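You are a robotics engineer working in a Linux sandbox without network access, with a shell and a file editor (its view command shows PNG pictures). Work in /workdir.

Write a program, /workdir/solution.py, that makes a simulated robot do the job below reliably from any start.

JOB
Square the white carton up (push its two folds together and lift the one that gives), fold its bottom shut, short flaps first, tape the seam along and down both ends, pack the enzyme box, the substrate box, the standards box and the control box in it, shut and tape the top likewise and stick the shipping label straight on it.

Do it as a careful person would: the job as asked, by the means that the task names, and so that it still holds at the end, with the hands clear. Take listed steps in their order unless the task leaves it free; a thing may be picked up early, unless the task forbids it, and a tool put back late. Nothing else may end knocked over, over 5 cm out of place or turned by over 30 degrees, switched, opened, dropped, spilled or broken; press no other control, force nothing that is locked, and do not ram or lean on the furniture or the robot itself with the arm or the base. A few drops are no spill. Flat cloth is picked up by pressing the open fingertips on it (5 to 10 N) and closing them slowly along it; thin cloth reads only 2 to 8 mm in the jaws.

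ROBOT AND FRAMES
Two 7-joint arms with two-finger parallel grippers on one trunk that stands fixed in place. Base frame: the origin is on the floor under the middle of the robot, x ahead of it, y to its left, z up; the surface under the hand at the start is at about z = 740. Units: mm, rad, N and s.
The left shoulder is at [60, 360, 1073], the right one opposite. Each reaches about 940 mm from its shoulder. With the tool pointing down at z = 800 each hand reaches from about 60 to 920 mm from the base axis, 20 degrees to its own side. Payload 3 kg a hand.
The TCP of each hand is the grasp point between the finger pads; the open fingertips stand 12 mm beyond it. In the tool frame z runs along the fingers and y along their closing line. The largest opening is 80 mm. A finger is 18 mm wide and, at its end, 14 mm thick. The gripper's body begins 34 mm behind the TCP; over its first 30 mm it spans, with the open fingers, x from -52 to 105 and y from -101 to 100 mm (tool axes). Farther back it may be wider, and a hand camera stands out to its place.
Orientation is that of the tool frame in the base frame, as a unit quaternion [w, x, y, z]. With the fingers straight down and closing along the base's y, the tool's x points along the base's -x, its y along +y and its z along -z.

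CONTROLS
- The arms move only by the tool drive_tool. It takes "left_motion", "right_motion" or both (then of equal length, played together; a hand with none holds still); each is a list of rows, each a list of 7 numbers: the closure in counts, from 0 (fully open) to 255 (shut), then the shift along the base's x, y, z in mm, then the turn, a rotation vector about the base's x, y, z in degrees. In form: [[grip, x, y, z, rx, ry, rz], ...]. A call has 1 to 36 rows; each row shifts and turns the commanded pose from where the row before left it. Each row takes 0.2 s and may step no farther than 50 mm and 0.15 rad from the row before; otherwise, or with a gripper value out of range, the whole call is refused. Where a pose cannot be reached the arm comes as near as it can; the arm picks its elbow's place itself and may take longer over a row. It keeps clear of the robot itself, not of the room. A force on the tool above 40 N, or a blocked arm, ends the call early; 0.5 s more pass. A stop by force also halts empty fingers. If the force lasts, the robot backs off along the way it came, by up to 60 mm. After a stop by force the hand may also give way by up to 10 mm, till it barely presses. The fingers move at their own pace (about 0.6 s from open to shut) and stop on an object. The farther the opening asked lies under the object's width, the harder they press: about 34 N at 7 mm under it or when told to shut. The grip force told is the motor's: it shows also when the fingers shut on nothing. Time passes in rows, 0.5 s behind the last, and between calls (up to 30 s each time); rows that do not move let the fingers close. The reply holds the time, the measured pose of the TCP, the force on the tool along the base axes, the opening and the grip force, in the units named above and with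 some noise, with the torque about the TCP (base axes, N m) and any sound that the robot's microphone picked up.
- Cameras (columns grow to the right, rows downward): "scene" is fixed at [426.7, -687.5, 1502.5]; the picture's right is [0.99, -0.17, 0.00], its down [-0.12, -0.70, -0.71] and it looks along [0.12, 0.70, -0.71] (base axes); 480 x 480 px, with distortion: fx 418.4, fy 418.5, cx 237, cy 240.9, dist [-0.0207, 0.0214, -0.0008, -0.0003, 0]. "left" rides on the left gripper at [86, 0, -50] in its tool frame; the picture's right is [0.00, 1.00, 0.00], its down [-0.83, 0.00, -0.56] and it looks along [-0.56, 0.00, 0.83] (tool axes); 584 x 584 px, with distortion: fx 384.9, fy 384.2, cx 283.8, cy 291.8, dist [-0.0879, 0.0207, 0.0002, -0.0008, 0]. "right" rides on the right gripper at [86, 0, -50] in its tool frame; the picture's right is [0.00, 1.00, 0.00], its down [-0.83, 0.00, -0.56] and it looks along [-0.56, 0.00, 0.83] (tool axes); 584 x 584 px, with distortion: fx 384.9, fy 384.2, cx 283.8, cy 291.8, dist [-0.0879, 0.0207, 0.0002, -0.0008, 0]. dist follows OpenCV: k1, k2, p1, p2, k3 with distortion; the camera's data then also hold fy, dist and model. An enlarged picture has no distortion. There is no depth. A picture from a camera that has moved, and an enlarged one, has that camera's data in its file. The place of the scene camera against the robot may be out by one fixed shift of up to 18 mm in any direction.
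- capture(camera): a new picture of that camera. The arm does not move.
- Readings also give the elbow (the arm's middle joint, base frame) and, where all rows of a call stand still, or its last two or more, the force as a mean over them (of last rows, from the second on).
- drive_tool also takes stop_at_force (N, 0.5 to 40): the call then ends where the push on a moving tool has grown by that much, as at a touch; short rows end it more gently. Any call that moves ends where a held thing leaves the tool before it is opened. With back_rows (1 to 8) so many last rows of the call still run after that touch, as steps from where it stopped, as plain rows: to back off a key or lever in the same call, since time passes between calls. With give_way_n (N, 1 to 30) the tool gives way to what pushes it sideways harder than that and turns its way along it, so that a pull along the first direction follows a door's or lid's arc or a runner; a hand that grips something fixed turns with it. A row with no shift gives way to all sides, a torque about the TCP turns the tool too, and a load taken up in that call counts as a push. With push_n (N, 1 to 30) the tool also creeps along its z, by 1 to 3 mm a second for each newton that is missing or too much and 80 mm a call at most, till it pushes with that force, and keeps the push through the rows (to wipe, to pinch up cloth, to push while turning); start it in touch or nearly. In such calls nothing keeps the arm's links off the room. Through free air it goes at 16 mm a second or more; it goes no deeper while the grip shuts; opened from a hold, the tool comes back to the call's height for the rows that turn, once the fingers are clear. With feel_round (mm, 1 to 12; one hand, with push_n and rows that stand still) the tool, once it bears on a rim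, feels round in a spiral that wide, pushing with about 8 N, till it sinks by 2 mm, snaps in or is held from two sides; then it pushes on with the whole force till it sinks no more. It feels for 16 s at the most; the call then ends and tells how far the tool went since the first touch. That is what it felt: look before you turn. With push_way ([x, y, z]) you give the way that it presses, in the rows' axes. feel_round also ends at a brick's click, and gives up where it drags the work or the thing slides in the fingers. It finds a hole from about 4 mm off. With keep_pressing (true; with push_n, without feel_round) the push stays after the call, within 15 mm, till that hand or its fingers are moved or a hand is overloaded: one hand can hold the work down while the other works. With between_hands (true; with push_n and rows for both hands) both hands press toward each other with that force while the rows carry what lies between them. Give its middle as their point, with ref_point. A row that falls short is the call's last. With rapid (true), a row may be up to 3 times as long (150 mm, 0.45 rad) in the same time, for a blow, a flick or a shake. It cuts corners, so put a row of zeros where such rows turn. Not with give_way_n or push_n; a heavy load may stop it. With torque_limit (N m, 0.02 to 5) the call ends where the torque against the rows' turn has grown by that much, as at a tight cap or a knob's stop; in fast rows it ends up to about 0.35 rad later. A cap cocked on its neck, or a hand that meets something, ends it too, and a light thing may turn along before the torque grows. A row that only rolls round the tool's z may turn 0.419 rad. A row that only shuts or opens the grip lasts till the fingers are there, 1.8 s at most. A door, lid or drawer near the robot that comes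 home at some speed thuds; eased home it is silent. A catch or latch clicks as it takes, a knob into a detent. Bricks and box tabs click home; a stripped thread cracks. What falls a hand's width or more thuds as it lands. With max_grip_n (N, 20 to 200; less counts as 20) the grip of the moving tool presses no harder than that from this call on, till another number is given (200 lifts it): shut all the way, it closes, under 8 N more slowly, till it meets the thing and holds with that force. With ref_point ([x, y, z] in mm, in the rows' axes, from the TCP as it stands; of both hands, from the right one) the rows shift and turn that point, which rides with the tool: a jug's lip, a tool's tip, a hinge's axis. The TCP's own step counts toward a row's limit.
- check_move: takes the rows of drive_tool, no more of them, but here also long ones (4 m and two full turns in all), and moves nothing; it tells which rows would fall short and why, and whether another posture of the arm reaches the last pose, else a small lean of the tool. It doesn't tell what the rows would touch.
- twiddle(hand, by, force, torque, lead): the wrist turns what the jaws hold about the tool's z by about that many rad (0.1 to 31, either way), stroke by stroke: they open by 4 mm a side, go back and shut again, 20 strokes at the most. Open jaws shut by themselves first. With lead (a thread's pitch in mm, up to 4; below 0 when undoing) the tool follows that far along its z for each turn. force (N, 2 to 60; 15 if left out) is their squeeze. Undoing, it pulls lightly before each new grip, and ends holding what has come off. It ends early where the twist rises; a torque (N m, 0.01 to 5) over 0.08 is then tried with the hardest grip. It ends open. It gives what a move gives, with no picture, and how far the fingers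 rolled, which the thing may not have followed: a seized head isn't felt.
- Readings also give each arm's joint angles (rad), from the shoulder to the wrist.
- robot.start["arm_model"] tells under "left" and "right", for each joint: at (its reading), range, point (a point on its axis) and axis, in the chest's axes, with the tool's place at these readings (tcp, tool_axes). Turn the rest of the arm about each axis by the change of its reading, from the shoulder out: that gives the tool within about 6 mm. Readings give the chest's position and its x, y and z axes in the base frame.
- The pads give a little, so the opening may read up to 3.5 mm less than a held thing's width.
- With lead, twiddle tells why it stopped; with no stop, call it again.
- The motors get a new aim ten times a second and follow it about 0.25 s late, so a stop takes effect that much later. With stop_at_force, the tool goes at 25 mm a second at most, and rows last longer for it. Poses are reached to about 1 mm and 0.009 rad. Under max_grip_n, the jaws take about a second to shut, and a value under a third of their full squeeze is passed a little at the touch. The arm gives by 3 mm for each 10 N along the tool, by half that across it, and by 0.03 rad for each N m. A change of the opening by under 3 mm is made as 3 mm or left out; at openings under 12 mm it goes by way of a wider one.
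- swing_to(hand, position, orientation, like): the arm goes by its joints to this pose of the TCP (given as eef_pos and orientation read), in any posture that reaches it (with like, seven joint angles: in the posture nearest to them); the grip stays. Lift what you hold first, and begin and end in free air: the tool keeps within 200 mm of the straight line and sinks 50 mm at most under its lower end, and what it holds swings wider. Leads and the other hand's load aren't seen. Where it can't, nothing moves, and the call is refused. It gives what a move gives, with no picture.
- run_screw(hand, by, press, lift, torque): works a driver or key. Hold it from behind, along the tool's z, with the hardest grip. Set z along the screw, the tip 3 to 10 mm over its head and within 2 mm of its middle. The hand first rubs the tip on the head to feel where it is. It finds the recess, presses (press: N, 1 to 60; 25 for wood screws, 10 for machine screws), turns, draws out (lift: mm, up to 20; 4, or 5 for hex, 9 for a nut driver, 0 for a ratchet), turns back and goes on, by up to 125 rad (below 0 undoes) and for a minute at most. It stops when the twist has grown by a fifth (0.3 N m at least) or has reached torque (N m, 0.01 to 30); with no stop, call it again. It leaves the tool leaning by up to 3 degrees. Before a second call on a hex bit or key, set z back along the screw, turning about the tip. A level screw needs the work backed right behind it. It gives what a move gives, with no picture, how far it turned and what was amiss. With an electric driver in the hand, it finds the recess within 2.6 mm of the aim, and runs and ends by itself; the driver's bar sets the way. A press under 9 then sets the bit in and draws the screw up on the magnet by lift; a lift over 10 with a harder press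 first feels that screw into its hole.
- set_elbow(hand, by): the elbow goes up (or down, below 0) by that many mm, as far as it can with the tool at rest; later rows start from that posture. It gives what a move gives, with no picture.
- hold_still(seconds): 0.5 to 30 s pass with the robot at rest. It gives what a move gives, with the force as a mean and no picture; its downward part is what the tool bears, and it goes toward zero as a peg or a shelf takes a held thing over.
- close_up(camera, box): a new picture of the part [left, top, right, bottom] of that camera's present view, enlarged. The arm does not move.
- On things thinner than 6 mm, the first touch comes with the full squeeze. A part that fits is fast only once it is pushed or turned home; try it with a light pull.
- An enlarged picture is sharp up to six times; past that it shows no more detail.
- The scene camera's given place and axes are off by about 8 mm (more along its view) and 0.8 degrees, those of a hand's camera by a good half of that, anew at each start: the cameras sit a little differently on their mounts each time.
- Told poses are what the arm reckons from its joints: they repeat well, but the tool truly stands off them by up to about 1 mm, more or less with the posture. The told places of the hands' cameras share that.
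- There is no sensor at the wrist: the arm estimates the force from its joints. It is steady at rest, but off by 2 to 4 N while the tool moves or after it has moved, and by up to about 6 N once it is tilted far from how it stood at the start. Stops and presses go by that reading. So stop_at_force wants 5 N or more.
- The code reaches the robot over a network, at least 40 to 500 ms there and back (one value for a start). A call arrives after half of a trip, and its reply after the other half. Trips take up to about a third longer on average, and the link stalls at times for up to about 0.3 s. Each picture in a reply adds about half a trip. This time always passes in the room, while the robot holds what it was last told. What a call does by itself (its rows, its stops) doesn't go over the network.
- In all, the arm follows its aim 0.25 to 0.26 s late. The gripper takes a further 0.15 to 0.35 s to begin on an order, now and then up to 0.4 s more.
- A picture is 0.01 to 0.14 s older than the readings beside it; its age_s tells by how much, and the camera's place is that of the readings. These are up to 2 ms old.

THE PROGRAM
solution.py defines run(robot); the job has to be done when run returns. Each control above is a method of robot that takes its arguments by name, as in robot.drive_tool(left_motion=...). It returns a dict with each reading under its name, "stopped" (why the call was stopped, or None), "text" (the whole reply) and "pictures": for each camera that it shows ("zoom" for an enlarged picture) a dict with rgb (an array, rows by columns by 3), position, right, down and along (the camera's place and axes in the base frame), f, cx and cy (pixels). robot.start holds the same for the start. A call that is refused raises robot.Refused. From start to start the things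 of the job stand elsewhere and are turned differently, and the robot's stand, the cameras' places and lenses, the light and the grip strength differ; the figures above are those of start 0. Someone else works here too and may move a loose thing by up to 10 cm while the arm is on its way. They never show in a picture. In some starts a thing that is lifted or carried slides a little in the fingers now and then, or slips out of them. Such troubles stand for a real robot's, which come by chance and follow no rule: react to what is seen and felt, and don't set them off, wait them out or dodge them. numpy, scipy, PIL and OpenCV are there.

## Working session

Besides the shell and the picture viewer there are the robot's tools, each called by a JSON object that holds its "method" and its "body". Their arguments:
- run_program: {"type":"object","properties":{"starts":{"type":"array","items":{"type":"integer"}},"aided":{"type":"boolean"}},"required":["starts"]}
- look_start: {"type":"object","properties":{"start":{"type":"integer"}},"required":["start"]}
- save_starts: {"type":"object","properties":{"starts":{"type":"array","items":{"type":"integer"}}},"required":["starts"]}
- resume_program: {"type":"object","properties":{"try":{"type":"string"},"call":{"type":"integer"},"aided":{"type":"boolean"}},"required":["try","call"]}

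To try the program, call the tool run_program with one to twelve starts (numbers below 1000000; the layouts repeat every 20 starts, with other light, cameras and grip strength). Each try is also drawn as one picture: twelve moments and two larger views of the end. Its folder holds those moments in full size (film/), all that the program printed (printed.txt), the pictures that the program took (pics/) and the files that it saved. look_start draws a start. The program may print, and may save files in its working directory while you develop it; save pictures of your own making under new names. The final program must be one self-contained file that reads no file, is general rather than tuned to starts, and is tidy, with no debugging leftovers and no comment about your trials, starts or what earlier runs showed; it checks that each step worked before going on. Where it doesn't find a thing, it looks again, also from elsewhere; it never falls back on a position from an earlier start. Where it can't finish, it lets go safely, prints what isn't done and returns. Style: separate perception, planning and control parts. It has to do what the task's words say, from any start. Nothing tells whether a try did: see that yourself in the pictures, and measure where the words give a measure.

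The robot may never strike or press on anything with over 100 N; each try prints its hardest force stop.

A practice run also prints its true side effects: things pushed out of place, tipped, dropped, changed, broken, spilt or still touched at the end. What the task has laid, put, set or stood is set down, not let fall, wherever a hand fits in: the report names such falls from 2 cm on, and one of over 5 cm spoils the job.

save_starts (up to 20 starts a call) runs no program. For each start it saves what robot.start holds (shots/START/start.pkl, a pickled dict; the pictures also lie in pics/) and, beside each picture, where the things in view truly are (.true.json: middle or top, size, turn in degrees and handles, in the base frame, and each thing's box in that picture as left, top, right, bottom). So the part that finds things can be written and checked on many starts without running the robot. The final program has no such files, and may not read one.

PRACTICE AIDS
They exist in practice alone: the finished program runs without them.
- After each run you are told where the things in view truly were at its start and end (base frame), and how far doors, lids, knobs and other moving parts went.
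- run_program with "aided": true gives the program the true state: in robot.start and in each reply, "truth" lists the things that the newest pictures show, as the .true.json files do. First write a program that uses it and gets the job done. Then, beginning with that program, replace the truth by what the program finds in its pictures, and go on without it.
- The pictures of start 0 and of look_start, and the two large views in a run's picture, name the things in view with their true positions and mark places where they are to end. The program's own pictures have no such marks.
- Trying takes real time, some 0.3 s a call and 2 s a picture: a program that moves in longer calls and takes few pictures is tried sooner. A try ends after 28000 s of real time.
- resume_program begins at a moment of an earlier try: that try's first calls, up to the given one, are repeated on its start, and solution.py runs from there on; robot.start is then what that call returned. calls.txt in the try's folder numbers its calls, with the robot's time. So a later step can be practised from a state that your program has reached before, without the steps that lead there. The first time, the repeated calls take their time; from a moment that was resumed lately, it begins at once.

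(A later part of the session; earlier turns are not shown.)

```bash
cd /workdir && cat src/plan.py
```

```text
# ======================================================================================
# Planning
# ======================================================================================

Pose = namedtuple("Pose", "p R opening", defaults=(None, None, None))   # None: as it is
DOWN = frame(-Z, Y)
HAND_ON_GUN = DOWN @ rot(Y, 20)
LABEL_ACROSS = 43.0     # the label goes on the middle of the left flap
PAD = 12.0              # the fingertips stand this far beyond the TCP
WRIST_MIDDLE = 65.0     # the right hand's yaw in the middle of its range


def shifted(pose, shift):
    return pose._replace(p=pose.p + shift)


def opened(pose, opening):
    return pose._replace(opening=opening)


def leaning(out, angle):
    """Fingers down with the camera on the side `out`, the hand leaning that way."""
    return frame(-Z * cos(angle) - out * sin(angle), np.cross(-Z, out))


def touching(point, R, tool_point, opening=None):
    """The pose that brings a point of the tool to a point of the room."""
    return Pose(point - R @ vec(tool_point), R, opening)


def fingertips_on(point, normal, R, opening):
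    """The pose in which the rounded fingertips just touch a surface."""
    return touching(point + 5 * normal, R, (-4, 0, 7), opening)


def press_pose(point, out, lean, opening):
    """Fingertips on a level surface."""
    return touching(point + 5 * Z, leaning(out, lean), (4, 0, 7), opening)


def viewing(eye, target, out=None):
    """The pose from which the hand's camera at `eye` looks at `target`, fingers out of the way."""
    look = unit(vec(target) - vec(eye))
    out = unit(-look * (1, 1, 0)) if out is None else out
    R = frame(look, np.cross(-Z, out)) @ rot(Y, CAMERA_TILT)
    return touching(vec(eye), R, CAMERA_IN_TOOL, 80)


def survey_poses(ahead):
    """Pairs of poses that show the whole table to both cameras from well different sides."""
    views = [((470, 330, 1290), (610, 330, 740), 0), ((520, 130, 1270), (600, 20, 740), -60),
             ((600, 400, 1170), (680, 100, 780), -105), ((420, 330, 1130), (720, 170, 780), 35),
             ((540, 440, 1290), (680, 470, 740), 15)]

    def view(index, side):
        eye, target, yaw = views[index]
        mirror = vec(1, side, 1)
        return viewing(mirror * eye + ahead * X, mirror * target + ahead * X, rot(Z, yaw * side) @ -X)

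    return [(view(i, 1), view(j, -1)) for i, j in ((0, 1), (3, 2), (2, 0), (1, 3), (4, 4))]


def carton_view_poses(middle, other=False):
    """The left camera over the left side, the right one over the far right corner; or else both
    from higher up and nearer the robot."""
    foot = vec(max(middle[0], 520), middle[1], TABLE_Z)
    eyes = ((-130, 200, 500), (20, -280, 500)) if other else ((-80, 270, 410), (170, -240, 410))
    return {hand: viewing(foot + eye, middle) for hand, eye in zip(HANDS, eyes)}


def end_view_poses(carton):
    """The left camera on the near wall, the right one on the far wall."""
    return {"left": viewing(carton.lid(-235, 170, 190), carton.lid(-60, 0, -30)),
            "right": viewing(carton.lid(225, -210, 200), carton.lid(60, 0, -30))}


def inside_view_poses(carton):
    """Two, since glare may hide a box's colour in one."""
    return [viewing(carton.at(*eye), carton.at(), carton.across) for eye in ((-20, 65, 390), (40, -25, 390))]


@dataclass
class Workplace:
    """Where on the table the steps are done, clear of the leaflet and of the gun."""
    table: Table
    gun: Gun

    @property
    def free_from(self):
        return self.gun.at(*GUN_ROLL)[1] + GUN_ROLL_RADIUS

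    @property
    def standing(self):
        y, foot = max(self.free_from + 170, 60), self.table.leaflet_foot
        back = min(foot.at(0, y + aside - foot.y)[0] for aside in (-100, 30))
        return Place(max(self.table.front + 137, np.clip(back - 250, 460, 520)), y, 0)

    def has_ready(self, gun):
        return gun.rest == "plate" and gun.near(self.gun, 35, 18)

    def aside_from(self, gun):
        """Where the carton waits while a fallen gun is seen to."""
        y = max(self.free_from + 290, gun.to_base(vec(GUN_HANDLE_END, GUN_ROLL))[:, 1].max() + 230)
        return replace(self.standing, y=np.clip(y, self.standing.y + 50, self.table.left - 200))

    @property
    def gun_spot(self):
        """Where there is then room to turn the gun."""
        return replace(self.gun, x=self.gun.x - 10, y=self.gun.y + 80)

    @property
    def lying(self):
        return Place(max(self.table.front + 140, 520), self.free_from + 382, 0)

    @property
    def squared(self):
        return replace(self.lying, y=min(self.lying.y, self.standing.y))

    @property
    def slots(self):
        """Where the boxes wait, clear of the work and turned as the packing hand needs them."""
        first = max(380, self.table.front + 50)
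        return [Place(first + 84 * i, self.table.left - 52, 100) for i in range(len(BOX_SIZES))]


def footprint_gap(place, half_sizes, box):
    """The gap between a rectangle on the table and a box."""
    grid = np.linspace(-0.5, 0.5, 9)
    points = box.to_base([(u * box.size[0], v * box.size[1], 0) for u in grid for v in grid])
    beyond = np.abs(place.to_own(points)[:, :2]) - half_sizes
    return np.min(np.linalg.norm(np.maximum(beyond, 0), axis=1) + np.minimum(beyond.max(1), 0))


def room_for(name, place, boxes):
    """The room left round a box and the fingers that hold it, were it put at this place."""
    length, width, _ = boxes[name].size
    return min((footprint_gap(place, half_sizes, box)
                for other, box in boxes.items() if other != name
                for half_sizes in ((length / 2, width / 2), (9, width / 2 + 24))), default=np.inf)


def next_parking_move(workplace, boxes):
    """The next box to move and where to; None once each lies in a slot."""
    def lies_in(box, slot):
        return box.near(slot, 8, 10, 180)

    waiting = [n for n, b in boxes.items() if not any(lies_in(b, s) for s in workplace.slots)]
    if not waiting:
        return None
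    waiting.sort(key=lambda name: -boxes[name].y)
    for name in waiting:
        free = [slot for slot in workplace.slots if room_for(name, slot, boxes) > 4]
        if free:
            return name, min(free, key=lambda slot: abs(slot.x - boxes[name].x))
    aside = [replace(slot, y=slot.y - shift) for slot in workplace.slots for shift in (100, 140)]
    return waiting[0], max(aside, key=lambda place: room_for(waiting[0], place, boxes))


def forward_pull(workplace, tube, boxes, name):
    """How a box has to be slid before the hand fits between it and what stands at the back of
    the table; None if it needn't be."""
    box = boxes[name]
    ahead = np.abs(vec(cos(box.yaw), sin(box.yaw)))
    limit = workplace.table.front + 495
    if box.y < workplace.table.left - 230:
        limit = min(limit, max(workplace.table.front + 425, box.x + ahead @ box.size[:2] / 2 + 55))
    excess = box.x + ahead @ (18, 101) - limit
    if excess <= 0:
        return None

    def room(pull):
        moved = replace(box, x=box.x + pull[0], y=box.y + pull[1])
        flat = Place(*tube.at(0, -85)[:2], tube.yaw)
        return min(25 - abs(pull[1]) / 100, room_for(name, moved, boxes),
                   footprint_gap(flat, (136, 205), moved))

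    return max((vec(-1, aside, 0) * (excess + 6) for aside in np.linspace(-1, 1, 5)), key=room)


def box_grasp(place, size, floor=0.0):
    """Straight from above and across the box, with the wrist well within its range."""
    middle = heading(place.at() - SHOULDER["left"]) + 40
    yaw = middle + wrap(place.yaw - middle, 180)
    return Pose(place.at(up=floor + size[2] - 5), rot(Z, yaw) @ DOWN, size[1] + 20)


def laying_down_path(box):
    """For a box on its end: the grasp, and the way on which it comes to lie on the same spot."""
    height, width, length = box.size
    end = Pose(box.at(up=height / 2 + 7) - box.leftwards * (length / 2 - 12), leaning(box.leftwards, -32))
    grasp = Pose(box.at(up=length - 12) + 6 * box.leftwards, leaning(box.leftwards, 40), width + 22)
    return grasp, [Pose(grasp.p + 8 * Z), shifted(end, 25 * Z), end]


@dataclass
class Berth:
    """A box's place in the carton: its row (0 is the near one), how far across, and how high."""
    row: int
    across: float
    floor: float = 0.0

    @property
    def tcp_across(self):
        return np.interp(self.across, (-23, 39, 48), (0, 26, 30))

    @property
    def lean(self):
        """How far the hand leans to the right, so that its camera clears the left wall."""
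        return np.interp(self.across, (-23, 39, 48), (22, 33, 35))


BERTHS = {"enzyme": Berth(0, -23), "substrate": Berth(0, 39), "standards": Berth(1, -25), "control": Berth(1, 48)}


def free_berth(carton, name, size, packed):
    """The free berth nearest to the box's own; if there is none, one on top of another box."""
    def is_free(berth):
        place = Place(*carton.at((-19 - size[1] / 2, 6)[berth.row], berth.across)[:2], carton.yaw)
        return all(footprint_gap(place, (size[1] / 2, size[0] / 2), box) > -1 for box in packed)

    own, leftmost = BERTHS[name], 82 - size[0] // 2
    berths = [Berth(row, across) for row in (own.row, 1 - own.row)
              for across in sorted(range(-25, leftmost + 1), key=lambda across: abs(across - own.across))]
    if free := next(filter(is_free, berths), None):
        return free
    under = min(packed, key=lambda box: abs(carton.to_own(box.at())[0] - 6))
    return Berth(1, np.clip(carton.to_own(under.at())[1], -25, leftmost), under.size[2])


def packing_grasp(box, berth):
    """Leaning and off the box's middle, as the hand has to stand in the carton."""
    point = box.at(up=box.size[2] - 2) + box.leftwards * (berth.tcp_across - berth.across)
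    return Pose(point, leaning(box.leftwards, -berth.lean), box.size[1] + 22)


def lifting_path(box, grasp):
    """Away from the table's edge, as far as the wrist stays clear of the carton's left flap."""
    return [Pose(grasp.p - aside * box.leftwards + up * Z) for aside, up in ((0, 6), (35, 45), (70, 110), (70, 200))]


def packing_pose(carton, size, berth):
    """Where the box is let go. The hand fits only into the carton's middle, so the near row is
    set down on an edge, leaning outwards, and settles as the fingers open."""
    _, width, height = size
    R = leaning(carton.across, -berth.lean)
    if berth.row == 1:
        return Pose(carton.at(6, berth.tcp_across, 2 + height + berth.floor), R)
    tip = rot(carton.across, 25)
    edge = carton.at(-21, berth.tcp_across, 4.5)
    return Pose(edge + tip @ (Z * (height - 2) - carton.along * width / 2), tip @ R)


def nudging_path(carton, name, box):
    """Finger moves that push a box of the near row out of the way of the next, as far as is still needed."""
    def pose(along, across, up, lean, opening):
        return Pose(carton.at(along, across, up), leaning(carton.across, -lean), opening)

    far_side, left_side, _ = carton.to_own(box.to_base(CORNERS * box.size / 2)).max(0)
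    across, lean, widest = (0, 20, 45) if BERTHS[name].across < 0 else (34, 36, 65)
    path = []
    if -widest / 2 < far_side < -11:
        path += [pose(4, across, 75, lean, 0)] * 3
        path += [pose(4, across, 40, lean, w) for w in (0, *range(15, widest + 1, 10), widest, 30)]
        path += [pose(4, across, 75, lean, 30)]
    if name == "enzyme" and far_side < -11 and -5 < left_side < 22:
        aside = [(36, 75, 36), (36, 75, 36), (36, 40, 36), (-2, 40, 19), (8, 40, 24), (8, 75, 24)]
        path += [pose(-6, *numbers, 70) for numbers in aside]
    return path


def dragging_poses(tube, up):
    """Both hands' fingertips on the flat carton."""
    R = rot(Z, tube.yaw) @ DOWN
    return [Pose(tube.at(35, across, PAD + up), R, 60) for across in (50, -220)]


def fold_stop_pose(tube, corner, gap=0.0):
    """The left fingertips against the fold that stays on the table."""
    risen = np.clip((corner - 30) / 50, 0, 1)
    point = tube.at(0, np.interp(corner, (2, 45, 88), (119, 122, 126)) + gap, 8) + tube.wall_direction(corner) * 38 * risen
    return touching(point, leaning(tube.across, 39 * risen), (-9, 0, 6), 50)


def fold_lift_pose(tube, corner, gap=0.0):
    """The right hand with the edge of one pad in the crease of the fold that gives; a flat pad
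    would have no lever on it. Towards square its other fingertip comes down on the upper wall."""
    R = rot(tube.along, np.interp(corner, (20, 60), (12, 9))) @ frame(-Z, tube.across)
    push = np.interp(corner, (2, 45, 88), (3.5, 1, -2)) - gap
    point = (tube.at(0, push - 120, np.interp(corner, (30, 70), (CARD + 0.5, -3)))
             + tube.wall_direction(corner) * 170)
    return touching(point, R, (0, -40, PAD), 80)


def upper_wall_pose(tube, corner, up):
    """That other fingertip on the upper wall."""
    R = rot(tube.along, np.interp(corner, (95, 110), (9, 0))) @ frame(-Z, tube.across)
    point = tube.at(0, -43, 2 * CARD + up) + tube.wall_direction(corner) * 170
    return touching(point, R, (0, 40, PAD), 80)


def standing_up_path(tube, goal):
    """Holding the upper bottom flap: roll the carton onto its top, and turn and slide it."""
    R = rot(Z, 5) @ frame(tube.along, -Z)
    edge = tube.at(135, -170 * cos(tube.corner), 1)
    arm = -255 * tube.along + 174 * Z
    middle, path = edge - tube.along * 137, []
    for progress in np.linspace(0, 1, 51):
        angle, share = np.interp(progress, (0, 0.6), (0, 90)), np.interp(progress, (0.3, 1), (0, 1))
        roll, turn = rot(tube.across, angle), rot(Z, share * (goal.yaw - tube.yaw - 90))
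        rolled = edge - tube.along * 225 * sin(angle) + roll @ arm
        path.append(Pose(middle + share * (goal.at(up=1) - middle) + turn @ (rolled - middle), turn @ roll @ R))
    return path


def spreading_pose(carton, side, angle, reach=68.0, gap=0.0):
    """Fingertips inside the long flap on this side (1 left, -1 right)."""
    out = carton.across * side
    direction, outer = flap_axes(out, angle)
    point = carton.at(0, side * HALF_WIDTH, carton.rim) + direction * reach - outer * (CARD / 2 + gap)
    return touching(point, leaning(out, 10), (8, 0, 9), 60)


def near_flap_opening_pose(carton, angle, reach=68.0, gap=0.0):
    """The back of the shut right hand's finger inside the near flap."""
    direction, outer = flap_axes(-carton.along, angle)
    R = leaning(-carton.across, 8)
    point = carton.at(-HALF_LENGTH, -15, carton.rim - CARD) + direction * reach - outer * (CARD / 2 + gap)
    return touching(point, R, (0, -14 * np.sign(R[:, 1] @ carton.along), PAD), 0)


def long_flap_pose(carton, side, along, angle, gap=0.0):
    """Fingertips outside the long flap on this side."""
    out = carton.across * side
    direction, outer = flap_axes(out, angle)
    point = (carton.at(along, side * HALF_WIDTH, carton.rim) + outer * (CARD / 2 + gap)
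             + direction * np.interp(angle, (-45, 90), (75, 52)))
    first_lean = 65 if carton.rim == RIM_BOTTOM_UP else 50
    return fingertips_on(point, outer, leaning(out, np.interp(angle, (-45, 60), (first_lean, 35))), 70)


def short_flap_pose(carton, end, angle, reach=50.0, gap=0.0):
    """The inner finger of an open hand outside the short flap at this end (1 far, -1 near)."""
    out = carton.along * end
    direction, outer = flap_axes(out, angle)
    R = leaning(carton.across * end, -8)
    inner = -np.sign(R[:, 1] @ out)
    hinge = carton.at(end * HALF_LENGTH, 0, carton.rim - CARD) + outer * (CARD / 2 + gap)
    if angle < 90:
        point = hinge + direction * (reach + 14) + outer * np.interp(angle, (0, 15), (5, 0))
        if angle < 0:       # the flap leans out, so its edge bears on the finger's back
            point = hinge + direction * FLAP + out * 5 + (reach + 14 - FLAP) * Z
        return touching(point, R, (-9, inner * 54, PAD), 80)
    reach = min(reach, 36 / max(-cos(angle), 1e-3))     # keeps the hand's body over the rim
    return touching(hinge + direction * reach, R, (-9, inner * 40, PAD), 80)


def holding_down_path(carton):
    """One finger on each long flap, closing in as they go down so that the carton isn't shoved.
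    The hand leans so that its camera sees over the far edge."""
    return [press_pose(carton.lid(-75, 0, 65 * cos(angle)), -carton.along, 22,
                       2 * (HALF_WIDTH - 65 * sin(min(angle + 4, 90)))) for angle in range(48, 91, 2)]


def squeezing_pose(carton, side, middle, roll, gap, turn=0.0):
    """Fingertips on a long wall of the carton, which is rolled about the line between them."""
    out, droop, yaw = carton.across * side, np.interp(roll, (0, 90, 180), (45, 0, -20)), rot(Z, turn)
    R = rot(carton.across, roll) @ leaning(out, 90 - droop)
    reach = HALF_WIDTH + CARD / 2 + 5 + gap + 4 * abs(sin(droop))
    return touching(middle + yaw @ out * reach, yaw @ R, (0, 0, 7), 80)


def carton_sliding_path(carton, goal):
    """The left fingertips on the long flap that trails, bending it down if it isn't taped."""
    angle = 90 if carton.shut else 75
    across = np.sign(carton.y - goal.y) * (HALF_WIDTH - 50 * sin(angle))
    return [press_pose(place.lid(0, across, 50 * cos(angle)), place.across, 0, 80)
            for place in (carton.towards(goal, share) for share in np.linspace(0, 1, 8))]


def turning_poses(carton, up):
    """Both hands' fingertips on opposite corners of the shut carton."""
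    return [press_pose(carton.lid(75 * side, 58 * side, up), rot(Z, 50) @ carton.along * side, 0, 10)
            for side in (1, -1)]


def gun_grasp(gun):
    """The hand is rolled a little, so that its right end passes over a label feeder beside the gun."""
    return Pose(gun.at(*GUN_GRIP), rot(Z, gun.yaw) @ rot(X, -7) @ HAND_ON_GUN, 60)


def gun_raising_path(gun, home):
    """Stands the gun up on its roller, at its own place; lifted flat, it would pivot in the pads.
    The hand goes to the left as far as the roller would swing out to the right."""
    lying = rot(Z, gun.yaw)
    spin = Rotation.from_matrix(frame(-Y, X) @ lying.T).as_rotvec()
    path = [opened(gun_grasp(gun), 0)]
    for share in np.linspace(0.1, 1, 28):
        R = Rotation.from_rotvec(spin * share).as_matrix() @ lying
        _, rightmost, lowest = ((GUN_ROLLER_RIMS - GUN_GRIP) @ R.T @ lying).min(0)
        grip = GUN_GRIP[0], max(GUN_GRIP[1], -70 - rightmost), np.interp(share, (0.8, 1), (0, 25)) - lowest
        path.append(Pose(gun.towards(home, share).at(*grip), R @ HAND_ON_GUN))
    return path


def gun_relaying_path(gun, goal):
    """For a fallen gun: held by the handle's end, it swings down between the pads as it is lifted,
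    and swings flat again as it is laid at the goal. The first pose is the grasp."""
    def hand_yaw(lying, flip):
        closing = rot(Z, lying.yaw) @ lying.tilt @ (Z if gun.on_edge else Y)
        return WRIST_MIDDLE + wrap(heading(closing) - 90 + flip - WRIST_MIDDLE)

    def arc(lying, leans):
        end, R = lying.to_base(GUN_HANDLE_END), rot(Z, hand_yaw(lying, best_flip)) @ DOWN
        ahead = (lying.to_base(GUN_ROLLER) - end) @ lying.along + 6
        foot = vec(*end[:2], TABLE_Z) + ahead * lying.along
        spokes = np.linspace(end + 5 * Z - foot, 292 * Z, 31)
        lengths = np.linspace(np.linalg.norm(spokes[0]), 292, 31)
        return [Pose(foot + unit(spoke) * length, rot(lying.across, -lean) @ R)
                for spoke, length, lean in zip(spokes, lengths, np.interp(range(31), (0, 15), leans))]

    best_flip = 0 if abs(hand_yaw(gun, 0) - WRIST_MIDDLE) < 135 else 180
    up, down = arc(gun, (0, 0)), arc(goal, (10, 50))[::-1]
    plumb = rot(gun.across, 28) @ up[-1].R      # the pads' friction would keep the gun aslant
    twists = np.linspace(0, hand_yaw(goal, best_flip) - hand_yaw(gun, best_flip), 5)
    return [*up, *(Pose(goal.at(0, -20, 300), rot(Z, twist) @ plumb) for twist in twists), *down]


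def gun_sliding_path(gun, spot, goal):
    """For a gun on its plate: to the left and to the spot, round, and from there to the goal."""
    stops = [gun, replace(gun, y=max(gun.y, spot.y)), replace(spot, yaw=gun.yaw), spot, goal]
    return [opened(gun_grasp(start.towards(end, share)), None)
            for start, end in zip(stops, stops[1:]) for share in np.linspace(0, 1, 8)]


def gun_pulling_path(gun, goal, hand):
    """Fingertips on top of the roll, the hand leaning back for reach; first straight towards the robot."""
    def top(place):
        rims = place.to_base(GUN_ROLL_RIMS)
        return vec(*rims.mean(0)[:2], rims[:, 2].max())

    out = unit((SHOULDER[hand] - gun.at()) * (1, 1, 0))
    return [press_pose(top(place), out, 22, 12 if gun.on_edge else 50)
            for place in (gun, replace(gun, x=min(gun.x, goal.x + 140)), goal)]


def gun_tipping_path(gun, goal):
    """For a gun on edge, which can't swing flat between the pads: it is stood on its tape at the
    goal and tilted till it will come down on its plate."""
    standing = Gun(*goal.at(10, -12)[:2], goal.yaw, "tape")
    path = gun_relaying_path(gun, standing)
    last, axes = path[-1], rot(Z, standing.yaw) @ standing.tilt
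    for angle in range(0, 50, 5):
        turn = rot(Z, -angle) @ rot(standing.along, angle)
        height = 6 - ((GUN_TAPE - GUN_HANDLE_END) @ (turn @ axes)[2]).min()
        path.append(Pose(vec(*last.p[:2], TABLE_Z + height), turn @ last.R))
    return path


def gun_view_poses(gun):
    """One view will do where it lies ready; a fallen gun is looked at from two sides."""
    if gun.rest == "plate" and abs(gun.yaw) < 45:
        return {"right": opened(shifted(gun_grasp(gun), 220 * Z), 80)}
    foot = vec(min(gun.x, 620), gun.y, TABLE_Z)
    return {hand: viewing(foot + eye, gun.at()) for hand, eye in zip(HANDS, ((-70, 290, 520), (0, -200, 430)))}


def gun_twist(widening):
    """How far the handle stands askew between the pads, from how much it has forced them open."""
    angles = np.arange(30.0)
    return np.interp(widening, GUN_HANDLE_WIDTH * (1 / cos(angles) - 1) + 18 * sin(angles) / cos(angles), angles)


def taping_pose(carton, slip, along, up, lean=0.0, twist=0.0):
    """The gun's roller over the seam, its upright handle leaning towards the robot. `slip` tells
    how far to the left and up the roller has got by the gun's pivoting and sliding in the pads."""
    def leant(angle):
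        return rot(carton.across, -angle) @ frame(-carton.across, carton.along)

    to_roller = GUN_ROLLER - GUN_GRIP - slip[1] * X
    return Pose(carton.lid(along, 0, up) - leant(lean) @ to_roller,
                leant(lean + twist) @ rot(Y, -heading((to_roller[0], slip[0]))) @ HAND_ON_GUN)


@dataclass
class LabelGrip:
    """How the right hand pinches the label's free end: with its camera on the left (side 1) or
    on the right, and swung round the closing line so that the arm has room."""
    side: int
    swing: float

    @classmethod
    def suited_to(cls, label):
        end = label.at(-LABEL_LENGTH / 2)
        side = 1 if wrap(label.yaw - heading(end - SHOULDER["right"])) > 8 else -1
        return cls(side, np.interp(level_distance(end, SHOULDER["right"]), (350, 500), (36, 25)))

    def plane(self, direction, pitch):
        return frame(direction * cos(pitch) - Z * sin(pitch), self.side * Z)

    def pose(self, point, direction, pitch, back=0.0):
        """The TCP `back` behind the point, the pinched end sloping down along `direction`."""
        plane = self.plane(direction, pitch)
        return Pose(point - plane[:, 2] * back, plane @ rot(Y, self.swing))

    def pinching_path(self, label):
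        edge = label.at(LABEL_OVERHANG - LABEL_LENGTH / 2, 0, FEEDER_HEIGHT)
        stations = zip((22, 22, 23, 24.7, 26.5, 27.8, 29, 30), (60, 42, 34, 30, 25, 20, 14, 0))
        return [opened(self.pose(edge, label.along, 48, back), opening) for back, opening in stations]

    @property
    def carton_yaw(self):
        """How the carton has to stand for the wrist to lay the label as it took it."""
        return 80 if self.side > 0 else 0

    def over(self, carton, along, up, pitch):
        return self.pose(carton.lid(along, LABEL_ACROSS, up), carton.along, pitch)

    def pressing_pose(self, carton, along, up):
        """The left fingertips on the label, the hand leaning away from the right one."""
        out = carton.along if self.side > 0 else rot(Z, 40) @ carton.along
        return press_pose(carton.lid(along, LABEL_ACROSS, up), out, 24, 10)
```

```bash
cd /workdir && cat src/arms.py && cat src/base.py
```

```text
# ======================================================================================
# Control
# ======================================================================================

EASY_POSTURE = (0, 0, 0, 2.2, 0, 1, 0)
POINTING_AHEAD = (0.6, 0.3, 0.6, 2.4, -2.1, 1.6, 1.2)
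ELBOWS_OUT = {"left": (-0.6, 0.9, 1.0, 1.6, -0.9, 1.3, -0.7), "right": (1.8, 0.7, -1.0, 2.0, 0.7, 0.9, -1.1)}
SAFE_Z = TABLE_Z + 340
TRIES = 8


class Arms:
    """Moves the hands along lists of poses and keeps the newest readings."""

    def __init__(self, robot):
        self.robot = robot
        self.readings = robot.start
        self.sounds = ""
        self.aim = {hand: opened(self.pose(hand), self.width(hand)) for hand in HANDS}

    def pose(self, hand):
        w, x, y, z = self.readings[hand + "_orientation"]
        return Pose(vec(self.readings[hand + "_eef_pos"]), Rotation.from_quat([x, y, z, w]).as_matrix())

    def force(self, hand):
        return vec(self.readings[hand + "_ft_force"])

    def width(self, hand):
        return self.readings[hand + "_grip_width"]

    def joints(self, hand):
        return vec(self.readings[hand + "_joint angles"])

    def miss(self, hand, goal):
        """How far the hand is from a pose, in mm or in degrees."""
        pose = self.pose(hand)
        return max(np.linalg.norm(pose.p - goal.p), np.degrees(Rotation.from_matrix(pose.R @ goal.R.T).magnitude()))

    def still_holds(self, hand):
        self.wait(1.5)
        return self.width(hand) > 15

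    def call(self, control, **arguments):
        try:
            reply = getattr(self.robot, control)(**arguments)
        except self.robot.Refused as refusal:
            raise Trouble(f"{control} was refused: {refusal}") from refusal
        if "left_eef_pos" in reply:
            self.readings = reply
        self.sounds += str(reply.get("heard") or "")
        return reply

    def picture(self, camera):
        return self.call("capture", camera=camera)["pictures"][camera]

    def wait(self, seconds):
        self.call("hold_still", seconds=seconds)

    def take_aim_from_readings(self, *hands):
        for hand in hands:
            self.aim[hand] = opened(self.pose(hand), self.aim[hand].opening)

    def in_steps(self, paths, step, turn):
        """Cuts equally long paths into rows that the hands play together."""
        last = {hand: self.aim[hand] for hand in paths}
        for poses in zip(*paths.values()):
            goal = {hand: Pose(*(old if new is None else new for old, new in zip(last[hand], pose)))
                    for hand, pose in zip(paths, poses)}
            shift = {hand: goal[hand].p - last[hand].p for hand in paths}
            spin = {hand: Rotation.from_matrix(goal[hand].R @ last[hand].R.T).as_rotvec()
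                    for hand in paths}
            count = int(np.ceil(max(max(1, np.linalg.norm(shift[hand]) / step,
                                        np.linalg.norm(spin[hand]) / np.radians(turn))
                                    for hand in paths)))
            for share in np.arange(1, count + 1) / count:
                yield {hand: Pose(last[hand].p + shift[hand] * share,
                                  Rotation.from_rotvec(spin[hand] * share).as_matrix() @ last[hand].R,
                                  goal[hand].opening) for hand in paths}
            last = goal

    def row_to(self, hand, pose):
        last, self.aim[hand] = self.aim[hand], pose
        closure = int(round(np.clip(255 * (1 - pose.opening / 80), 0, 255)))
        spin = Rotation.from_matrix(pose.R @ last.R.T).as_rotvec(degrees=True)
        return [closure, *map(float, pose.p - last.p), *map(float, spin)]

    def move(self, step=40.0, turn=8.0, exact=True, gentle=False, **paths):
        """Plays left= and/or right= lists of poses, at most `step` and `turn` in a row. A stop
        is a Trouble, and so are a pose out of reach, if `exact`, and a touch, if `gentle`."""
        guard = {"stop_at_force": 10} if gentle else {}
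        steps = list(self.in_steps(paths, step, turn))
        for first in range(0, len(steps), 36):
            reply = self.call("drive_tool", **guard, **{
                hand + "_motion": [self.row_to(hand, poses[hand]) for poses in steps[first:first + 36]]
                for hand in paths})
            if reply["stopped"]:
                self.take_aim_from_readings(*HANDS)
                raise Trouble(f"the arm stopped: {reply['stopped']}")
            for hand in paths:
                if any(key.startswith(f"{hand} hand out of reach") for key in reply):
                    miss = self.miss(hand, self.aim[hand])
                    self.take_aim_from_readings(hand)
                    if exact and miss > 6:
                        raise Trouble(f"the {hand} hand fell {miss:.0f} mm short")

    def move_one(self, hand, *poses, **options):
        self.move(**{hand: poses}, **options)

    def move_both(self, pairs, **options):
        left, right = zip(*pairs)
        self.move(left=left, right=right, **options)

    def shift(self, hand, shift, **options):
        self.move_one(hand, Pose(self.aim[hand].p + shift), **options)

    def drag(self, hand, path, clearance):
        """Comes down from `clearance` over the first pose, presses on what lies there and slides it along."""
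        self.reach(**{hand: shifted(path[0], clearance * Z)})
        self.move_one(hand, shifted(path[0], 5 * Z), step=20)
        self.press_down(hand, 6, self.force(hand))
        depth = self.aim[hand].p - path[0].p
        self.move_one(hand, *(shifted(pose, depth) for pose in path), step=5, turn=3)
        self.shift(hand, clearance * Z)

    def back_off(self, hand):
        self.shift(hand, -60 * self.aim[hand].R[:, 2], step=15, exact=False)

    def set_down(self, hand, goal, slack, **options):
        """Moves gently to a pose; what the hand holds may touch down up to `slack` before it."""
        try:
            self.move_one(hand, Pose(goal.p, goal.R), step=4, gentle=True, **options)
        except Trouble:
            if self.miss(hand, goal) > slack:
                raise

    def set_opening(self, hand, opening):
        self.move_one(hand, Pose(opening=opening), Pose())

    def travel(self, **goals):
        """Goes through free air towards one pose a hand. A wide turn leads through the wrist's
        middle position, since the shorter way round may be barred by its stops."""
        paths = {hand: [goal, Pose(), Pose()] for hand, goal in goals.items()}
        if any(np.trace(goal.R @ self.aim[hand].R.T) < 0 for hand, goal in goals.items()):
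            for hand, goal in goals.items():
                paths[hand].insert(0, Pose((self.aim[hand].p + goal.p) / 2, DOWN))
        self.move(exact=False, **paths)

    def reach(self, **goals):
        """Travels, and makes up for what the way fell short."""
        self.travel(**goals)
        if any(self.miss(hand, goal) > 3 for hand, goal in goals.items()):
            self.wait(0.5)
            self.take_aim_from_readings(*goals)
            self.move(**{hand: [goal, Pose()] for hand, goal in goals.items()})
        self.take_aim_from_readings(*goals)

    def swing(self, hand, pose, posture):
        """Goes by the joints to a pose high in free air, in the posture nearest the given one."""
        x, y, z, w = map(float, Rotation.from_matrix(pose.R).as_quat())
        reply = self.call("swing_to", hand=hand, position=list(map(float, pose.p)),
                          orientation=[w, x, y, z], like=list(map(float, posture)))
        self.take_aim_from_readings(hand)
        if reply["stopped"]:
            raise Trouble(f"the arm stopped: {reply['stopped']}")

    def keep_posture(self, hand, pose, posture, slack):
        """Swings the arm back if any joint has strayed from this posture by more than `slack` rad."""
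        if np.abs(self.joints(hand) - posture).max() > slack:
            self.swing(hand, pose, posture)

    def untwist(self):
        """Brings an elbow that has wandered aside up again. The hands have to be high."""
        for hand in HANDS:
            joints = self.joints(hand)
            if abs(joints[2]) > 1.3 or joints[1] < -0.8:
                self.swing(hand, self.pose(hand), EASY_POSTURE)

    def raise_left_elbow(self):
        """Up and a little inwards. The hand has to be high."""
        self.call("set_elbow", hand="left", by=200)
        outwards = self.joints("left")[2] + 0.35
        if abs(outwards) > 0.3:
            self.swing("left", self.aim["left"], self.joints("left") + outwards * vec(0.9, 0, -1, 0, 0.3, 0, 0))

    def reach_side_by_side(self, **goals):
        """For poses one behind the other: the elbows are turned outwards first, high up, since
        the forearms would bar each other's way."""
        high = {hand: goal._replace(p=vec(goal.p[0], goal.p[1] + 170 * (hand == "left"), SAFE_Z))
                for hand, goal in goals.items()}
        self.travel(**high)
        for hand in HANDS:
            self.swing(hand, high[hand], ELBOWS_OUT[hand])
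        self.reach(**goals)

    def press_down(self, hand, force, unloaded):
        """Goes deeper in small steps till the hand presses with this force."""
        for _ in range(8):
            if self.force(hand)[2] - unloaded[2] < force:
                self.shift(hand, -1.5 * Z)

    def rise(self, *hands):
        """Straight up, to above everything on the table."""
        self.move(exact=False, **{hand: [Pose(np.maximum(self.aim[hand].p, (-np.inf, -np.inf, SAFE_Z)))]
                                  for hand in hands})

    def rest(self, *hands):
        """Up and to the hand's own side, and out of any twisted posture."""
        rest = {hand: Pose(vec(480, SHOULDER[hand][1] * 1.2, SAFE_Z), DOWN) for hand in hands}
        self.rise(*hands)
        for hand in hands:
            if abs(self.joints(hand)[6]) > 2.4:
                self.swing(hand, rest[hand], EASY_POSTURE)
        self.move(exact=False, **{hand: [rest[hand]] for hand in hands})
        for hand in hands:
            self.keep_posture(hand, rest[hand], EASY_POSTURE, 0.8)

"""Sets up a flat carton, packs four boxes in it, tapes it shut and labels it.

Parts: geometry, perception (pictures -> places), planning (places -> tool poses) and control
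(arm motions and the checked steps of the job). Lengths are in mm and angles in degrees.
"""
import itertools
from collections import namedtuple
from contextlib import contextmanager, suppress
from dataclasses import dataclass, replace
from functools import cached_property, partial

import cv2
import numpy as np
from scipy import ndimage, optimize
from scipy.spatial.transform import Rotation

# ======================================================================================
# Geometry
# ======================================================================================

X, Y, Z = np.eye(3)
CORNERS = np.array(list(itertools.product((-1.0, 1.0), repeat=3)))
HANDS = ("left", "right")
SHOULDER = {"left": np.array([60.0, 360, 1073]), "right": np.array([60.0, -360, 1073])}
CAMERA_IN_TOOL, CAMERA_TILT = np.array([86.0, 0, -50]), 34.2
TABLE_Z = 740.0
TABLE_WIDTH = 1200.0

CARD = 3.5                                  # thickness of the card
HALF_LENGTH, HALF_WIDTH = 121.75, 86.75     # carton's middle to the middle of its walls
WALL, FLAP = 101.0, 85.5
RIM_BOTTOM_UP, RIM_UPRIGHT = 187.0, 102.75  # hinges of the upper long flaps over the table
BOX_SIZES = {"enzyme": (70, 45, 36), "substrate": (80, 50, 38),
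             "standards": (75, 42, 34), "control": (60, 40, 32)}
LABEL_LENGTH, LABEL_WIDTH, FEEDER_HEIGHT = 114.0, 76.0, 75.0
LABEL_OVERHANG = 24.0                       # free end that stands out over the feeder
TAIL = 43.0                                 # how far the tape gun runs down each end wall


class Trouble(Exception):
    """A step did not go as planned."""


class NotSeen(Trouble):
    """The pictures don't show the thing."""


def vec(*parts):
    return np.array(parts if len(parts) > 1 else parts[0], float)


def unit(v):
    return vec(v) / np.linalg.norm(v, axis=-1, keepdims=True)


def sin(angle):
    return np.sin(np.radians(angle))


def cos(angle):
    return np.cos(np.radians(angle))


def wrap(angle, period=360):
    return (angle + period / 2) % period - period / 2


def heading(v):
    return np.degrees(np.arctan2(v[1], v[0]))


def level_distance(a, b):
    return np.hypot(a[0] - b[0], a[1] - b[1])


def rot(axis, angle):
    return Rotation.from_rotvec(unit(axis) * np.radians(angle)).as_matrix()


def frame(z, y):
    """The rotation whose z axis is z and whose y axis is nearest to y."""
    z = unit(z)
    y = unit(y - z * np.dot(y, z))
    return np.column_stack([np.cross(y, z), y, z])


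def flap_axes(out, angle):
    """A flap's direction from its hinge and the normal of its outer face."""
    return Z * cos(angle) - out * sin(angle), out * cos(angle) + Z * sin(angle)


def circle(middle, radius):
    return vec([middle + radius * vec(cos(a), sin(a), 0) for a in range(0, 360, 8)])


# The tape gun as it lies on its side plate: x from its handle to its roller, z up from the table.
GUN_GRIP, GUN_HANDLE_END, GUN_HANDLE_WIDTH = vec(-45, -18, 41.5), vec(-132, -18, 31), 22.0
GUN_ROLLER = vec(141.5, -50.5, 29)
GUN_ROLL, GUN_ROLL_RADIUS = vec(36.3, 9, 54), 54.0
GUN_HUB = circle(GUN_ROLL, 35.3)
GUN_HANDLE = (CORNERS[:, None] * (59.4, 4.9, 10.4) + (-87.6, -18, 30.7)
              + 5.4 * unit([c for c in itertools.product((-1, 0, 1), repeat=3) if any(c)])).reshape(-1, 3)
GUN_ROLLER_RIMS = np.vstack([circle(GUN_ROLLER + up * Z, 12) for up in (-29, 25)])
GUN_ROLL_RIMS = np.vstack([circle(GUN_ROLL + up * Z, GUN_ROLL_RADIUS) for up in (-50, 0)])
GUN_PLATE = vec((-38, -31, 0), (-38, 22, 0), (64, 22, 0), (145, -47, 0), (141, -58, 0), (57, -47, 0))
GUN_TAPE = np.vstack([GUN_ROLL_RIMS, GUN_ROLLER_RIMS])
# The parts that it can rest on, and how it is then rolled and pitched.
GUN_RESTS = {"plate": (0, 0), "hub": (180, 0), "roll": (-90, 21.7), "tape": (-90, -49), "roller": (90, 6.6)}

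PLACE = ("x", "y", "yaw")


@dataclass
class Place:
    """Where a thing is on the table; `along` and `across` are its own x and y."""
    x: float
    y: float
    yaw: float

    @property
    def along(self):
        return vec(cos(self.yaw), sin(self.yaw), 0)

    @property
    def across(self):
        return vec(-sin(self.yaw), cos(self.yaw), 0)

    def at(self, along=0.0, across=0.0, up=0.0):
        return vec(self.x, self.y, TABLE_Z + up) + self.along * along + self.across * across

    def to_base(self, points):
        return self.at() + np.asarray(points) @ rot(Z, self.yaw).T

    def to_own(self, points):
        return (points - self.at()) @ rot(Z, self.yaw)

    def towards(self, other, share=1.0):
        """The same thing moved to another place, or part of the way."""
        return replace(self, **{name: getattr(self, name) * (1 - share) + getattr(other, name) * share
                                for name in PLACE})

    def near(self, other, distance, angle, period=360):
        return (level_distance(self.at(), other.at()) < distance
                and abs(wrap(self.yaw - other.yaw, period)) < angle)


@dataclass
class Box(Place):
    """A box; its size is length, width and height as it lies."""
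    size: tuple

    @property
    def on_end(self):
        return self.size[2] == max(self.size)

    @property
    def leftwards(self):
        return self.along * np.sign(self.along[1])


@dataclass
class Gun(Place):
    """The tape gun, the part of it that it rests on, and how far it has rocked on its roll."""
    rest: str = "plate"
    rock: float = 0.0

    @property
    def on_edge(self):
        return self.rest not in ("plate", "hub")

    @property
    def tilt(self):
        roll, pitch = GUN_RESTS[self.rest]
        return rot(Y, -pitch - self.rock) @ rot(X, roll)

    def to_base(self, points):
        return super().to_base(points @ self.tilt.T - Z * (GUN_TAPE @ self.tilt[2]).min())


@dataclass
class Tube(Place):
    """The carton lying on its front wall, `along` from bottom to top; flat at a corner of 0."""
    corner: float = 2.0

    @property
    def flat(self):
        return self.corner < 10

    def wall_direction(self, corner):
        return -self.across * cos(corner) + Z * sin(corner)


@dataclass
class Carton(Place):
    """The standing carton, `along` its seam. Its upper flaps stand up at 0 and are shut at 90."""
    rim: float = RIM_UPRIGHT
    left: float = 0.0
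    right: float = 0.0
    near_flap: float = 0.0
    far_flap: float = 0.0
    skew: float = 0.0

    @property
    def shut(self):
        return min(self.left, self.right) > 85

    def holds(self, points):
        return (abs(self.to_own(points)[..., :2]) < (HALF_LENGTH + 12, HALF_WIDTH + 12)).all(-1)

    def lid(self, along=0.0, across=0.0, up=0.0):
        """A point given from the middle of the shut upper face."""
        return self.at(along, across, self.rim + CARD / 2 + up)


@dataclass
class Table:
    front: float
    left: float
    leaflet_foot: Place

    def holds(self, points):
        """Which points lie over the part of the table in front of the rolls at its back."""
        return (abs(points[..., :2] - (self.front + 250, self.left - TABLE_WIDTH / 2)) < (258, TABLE_WIDTH / 2 + 25)).all(-1)
```

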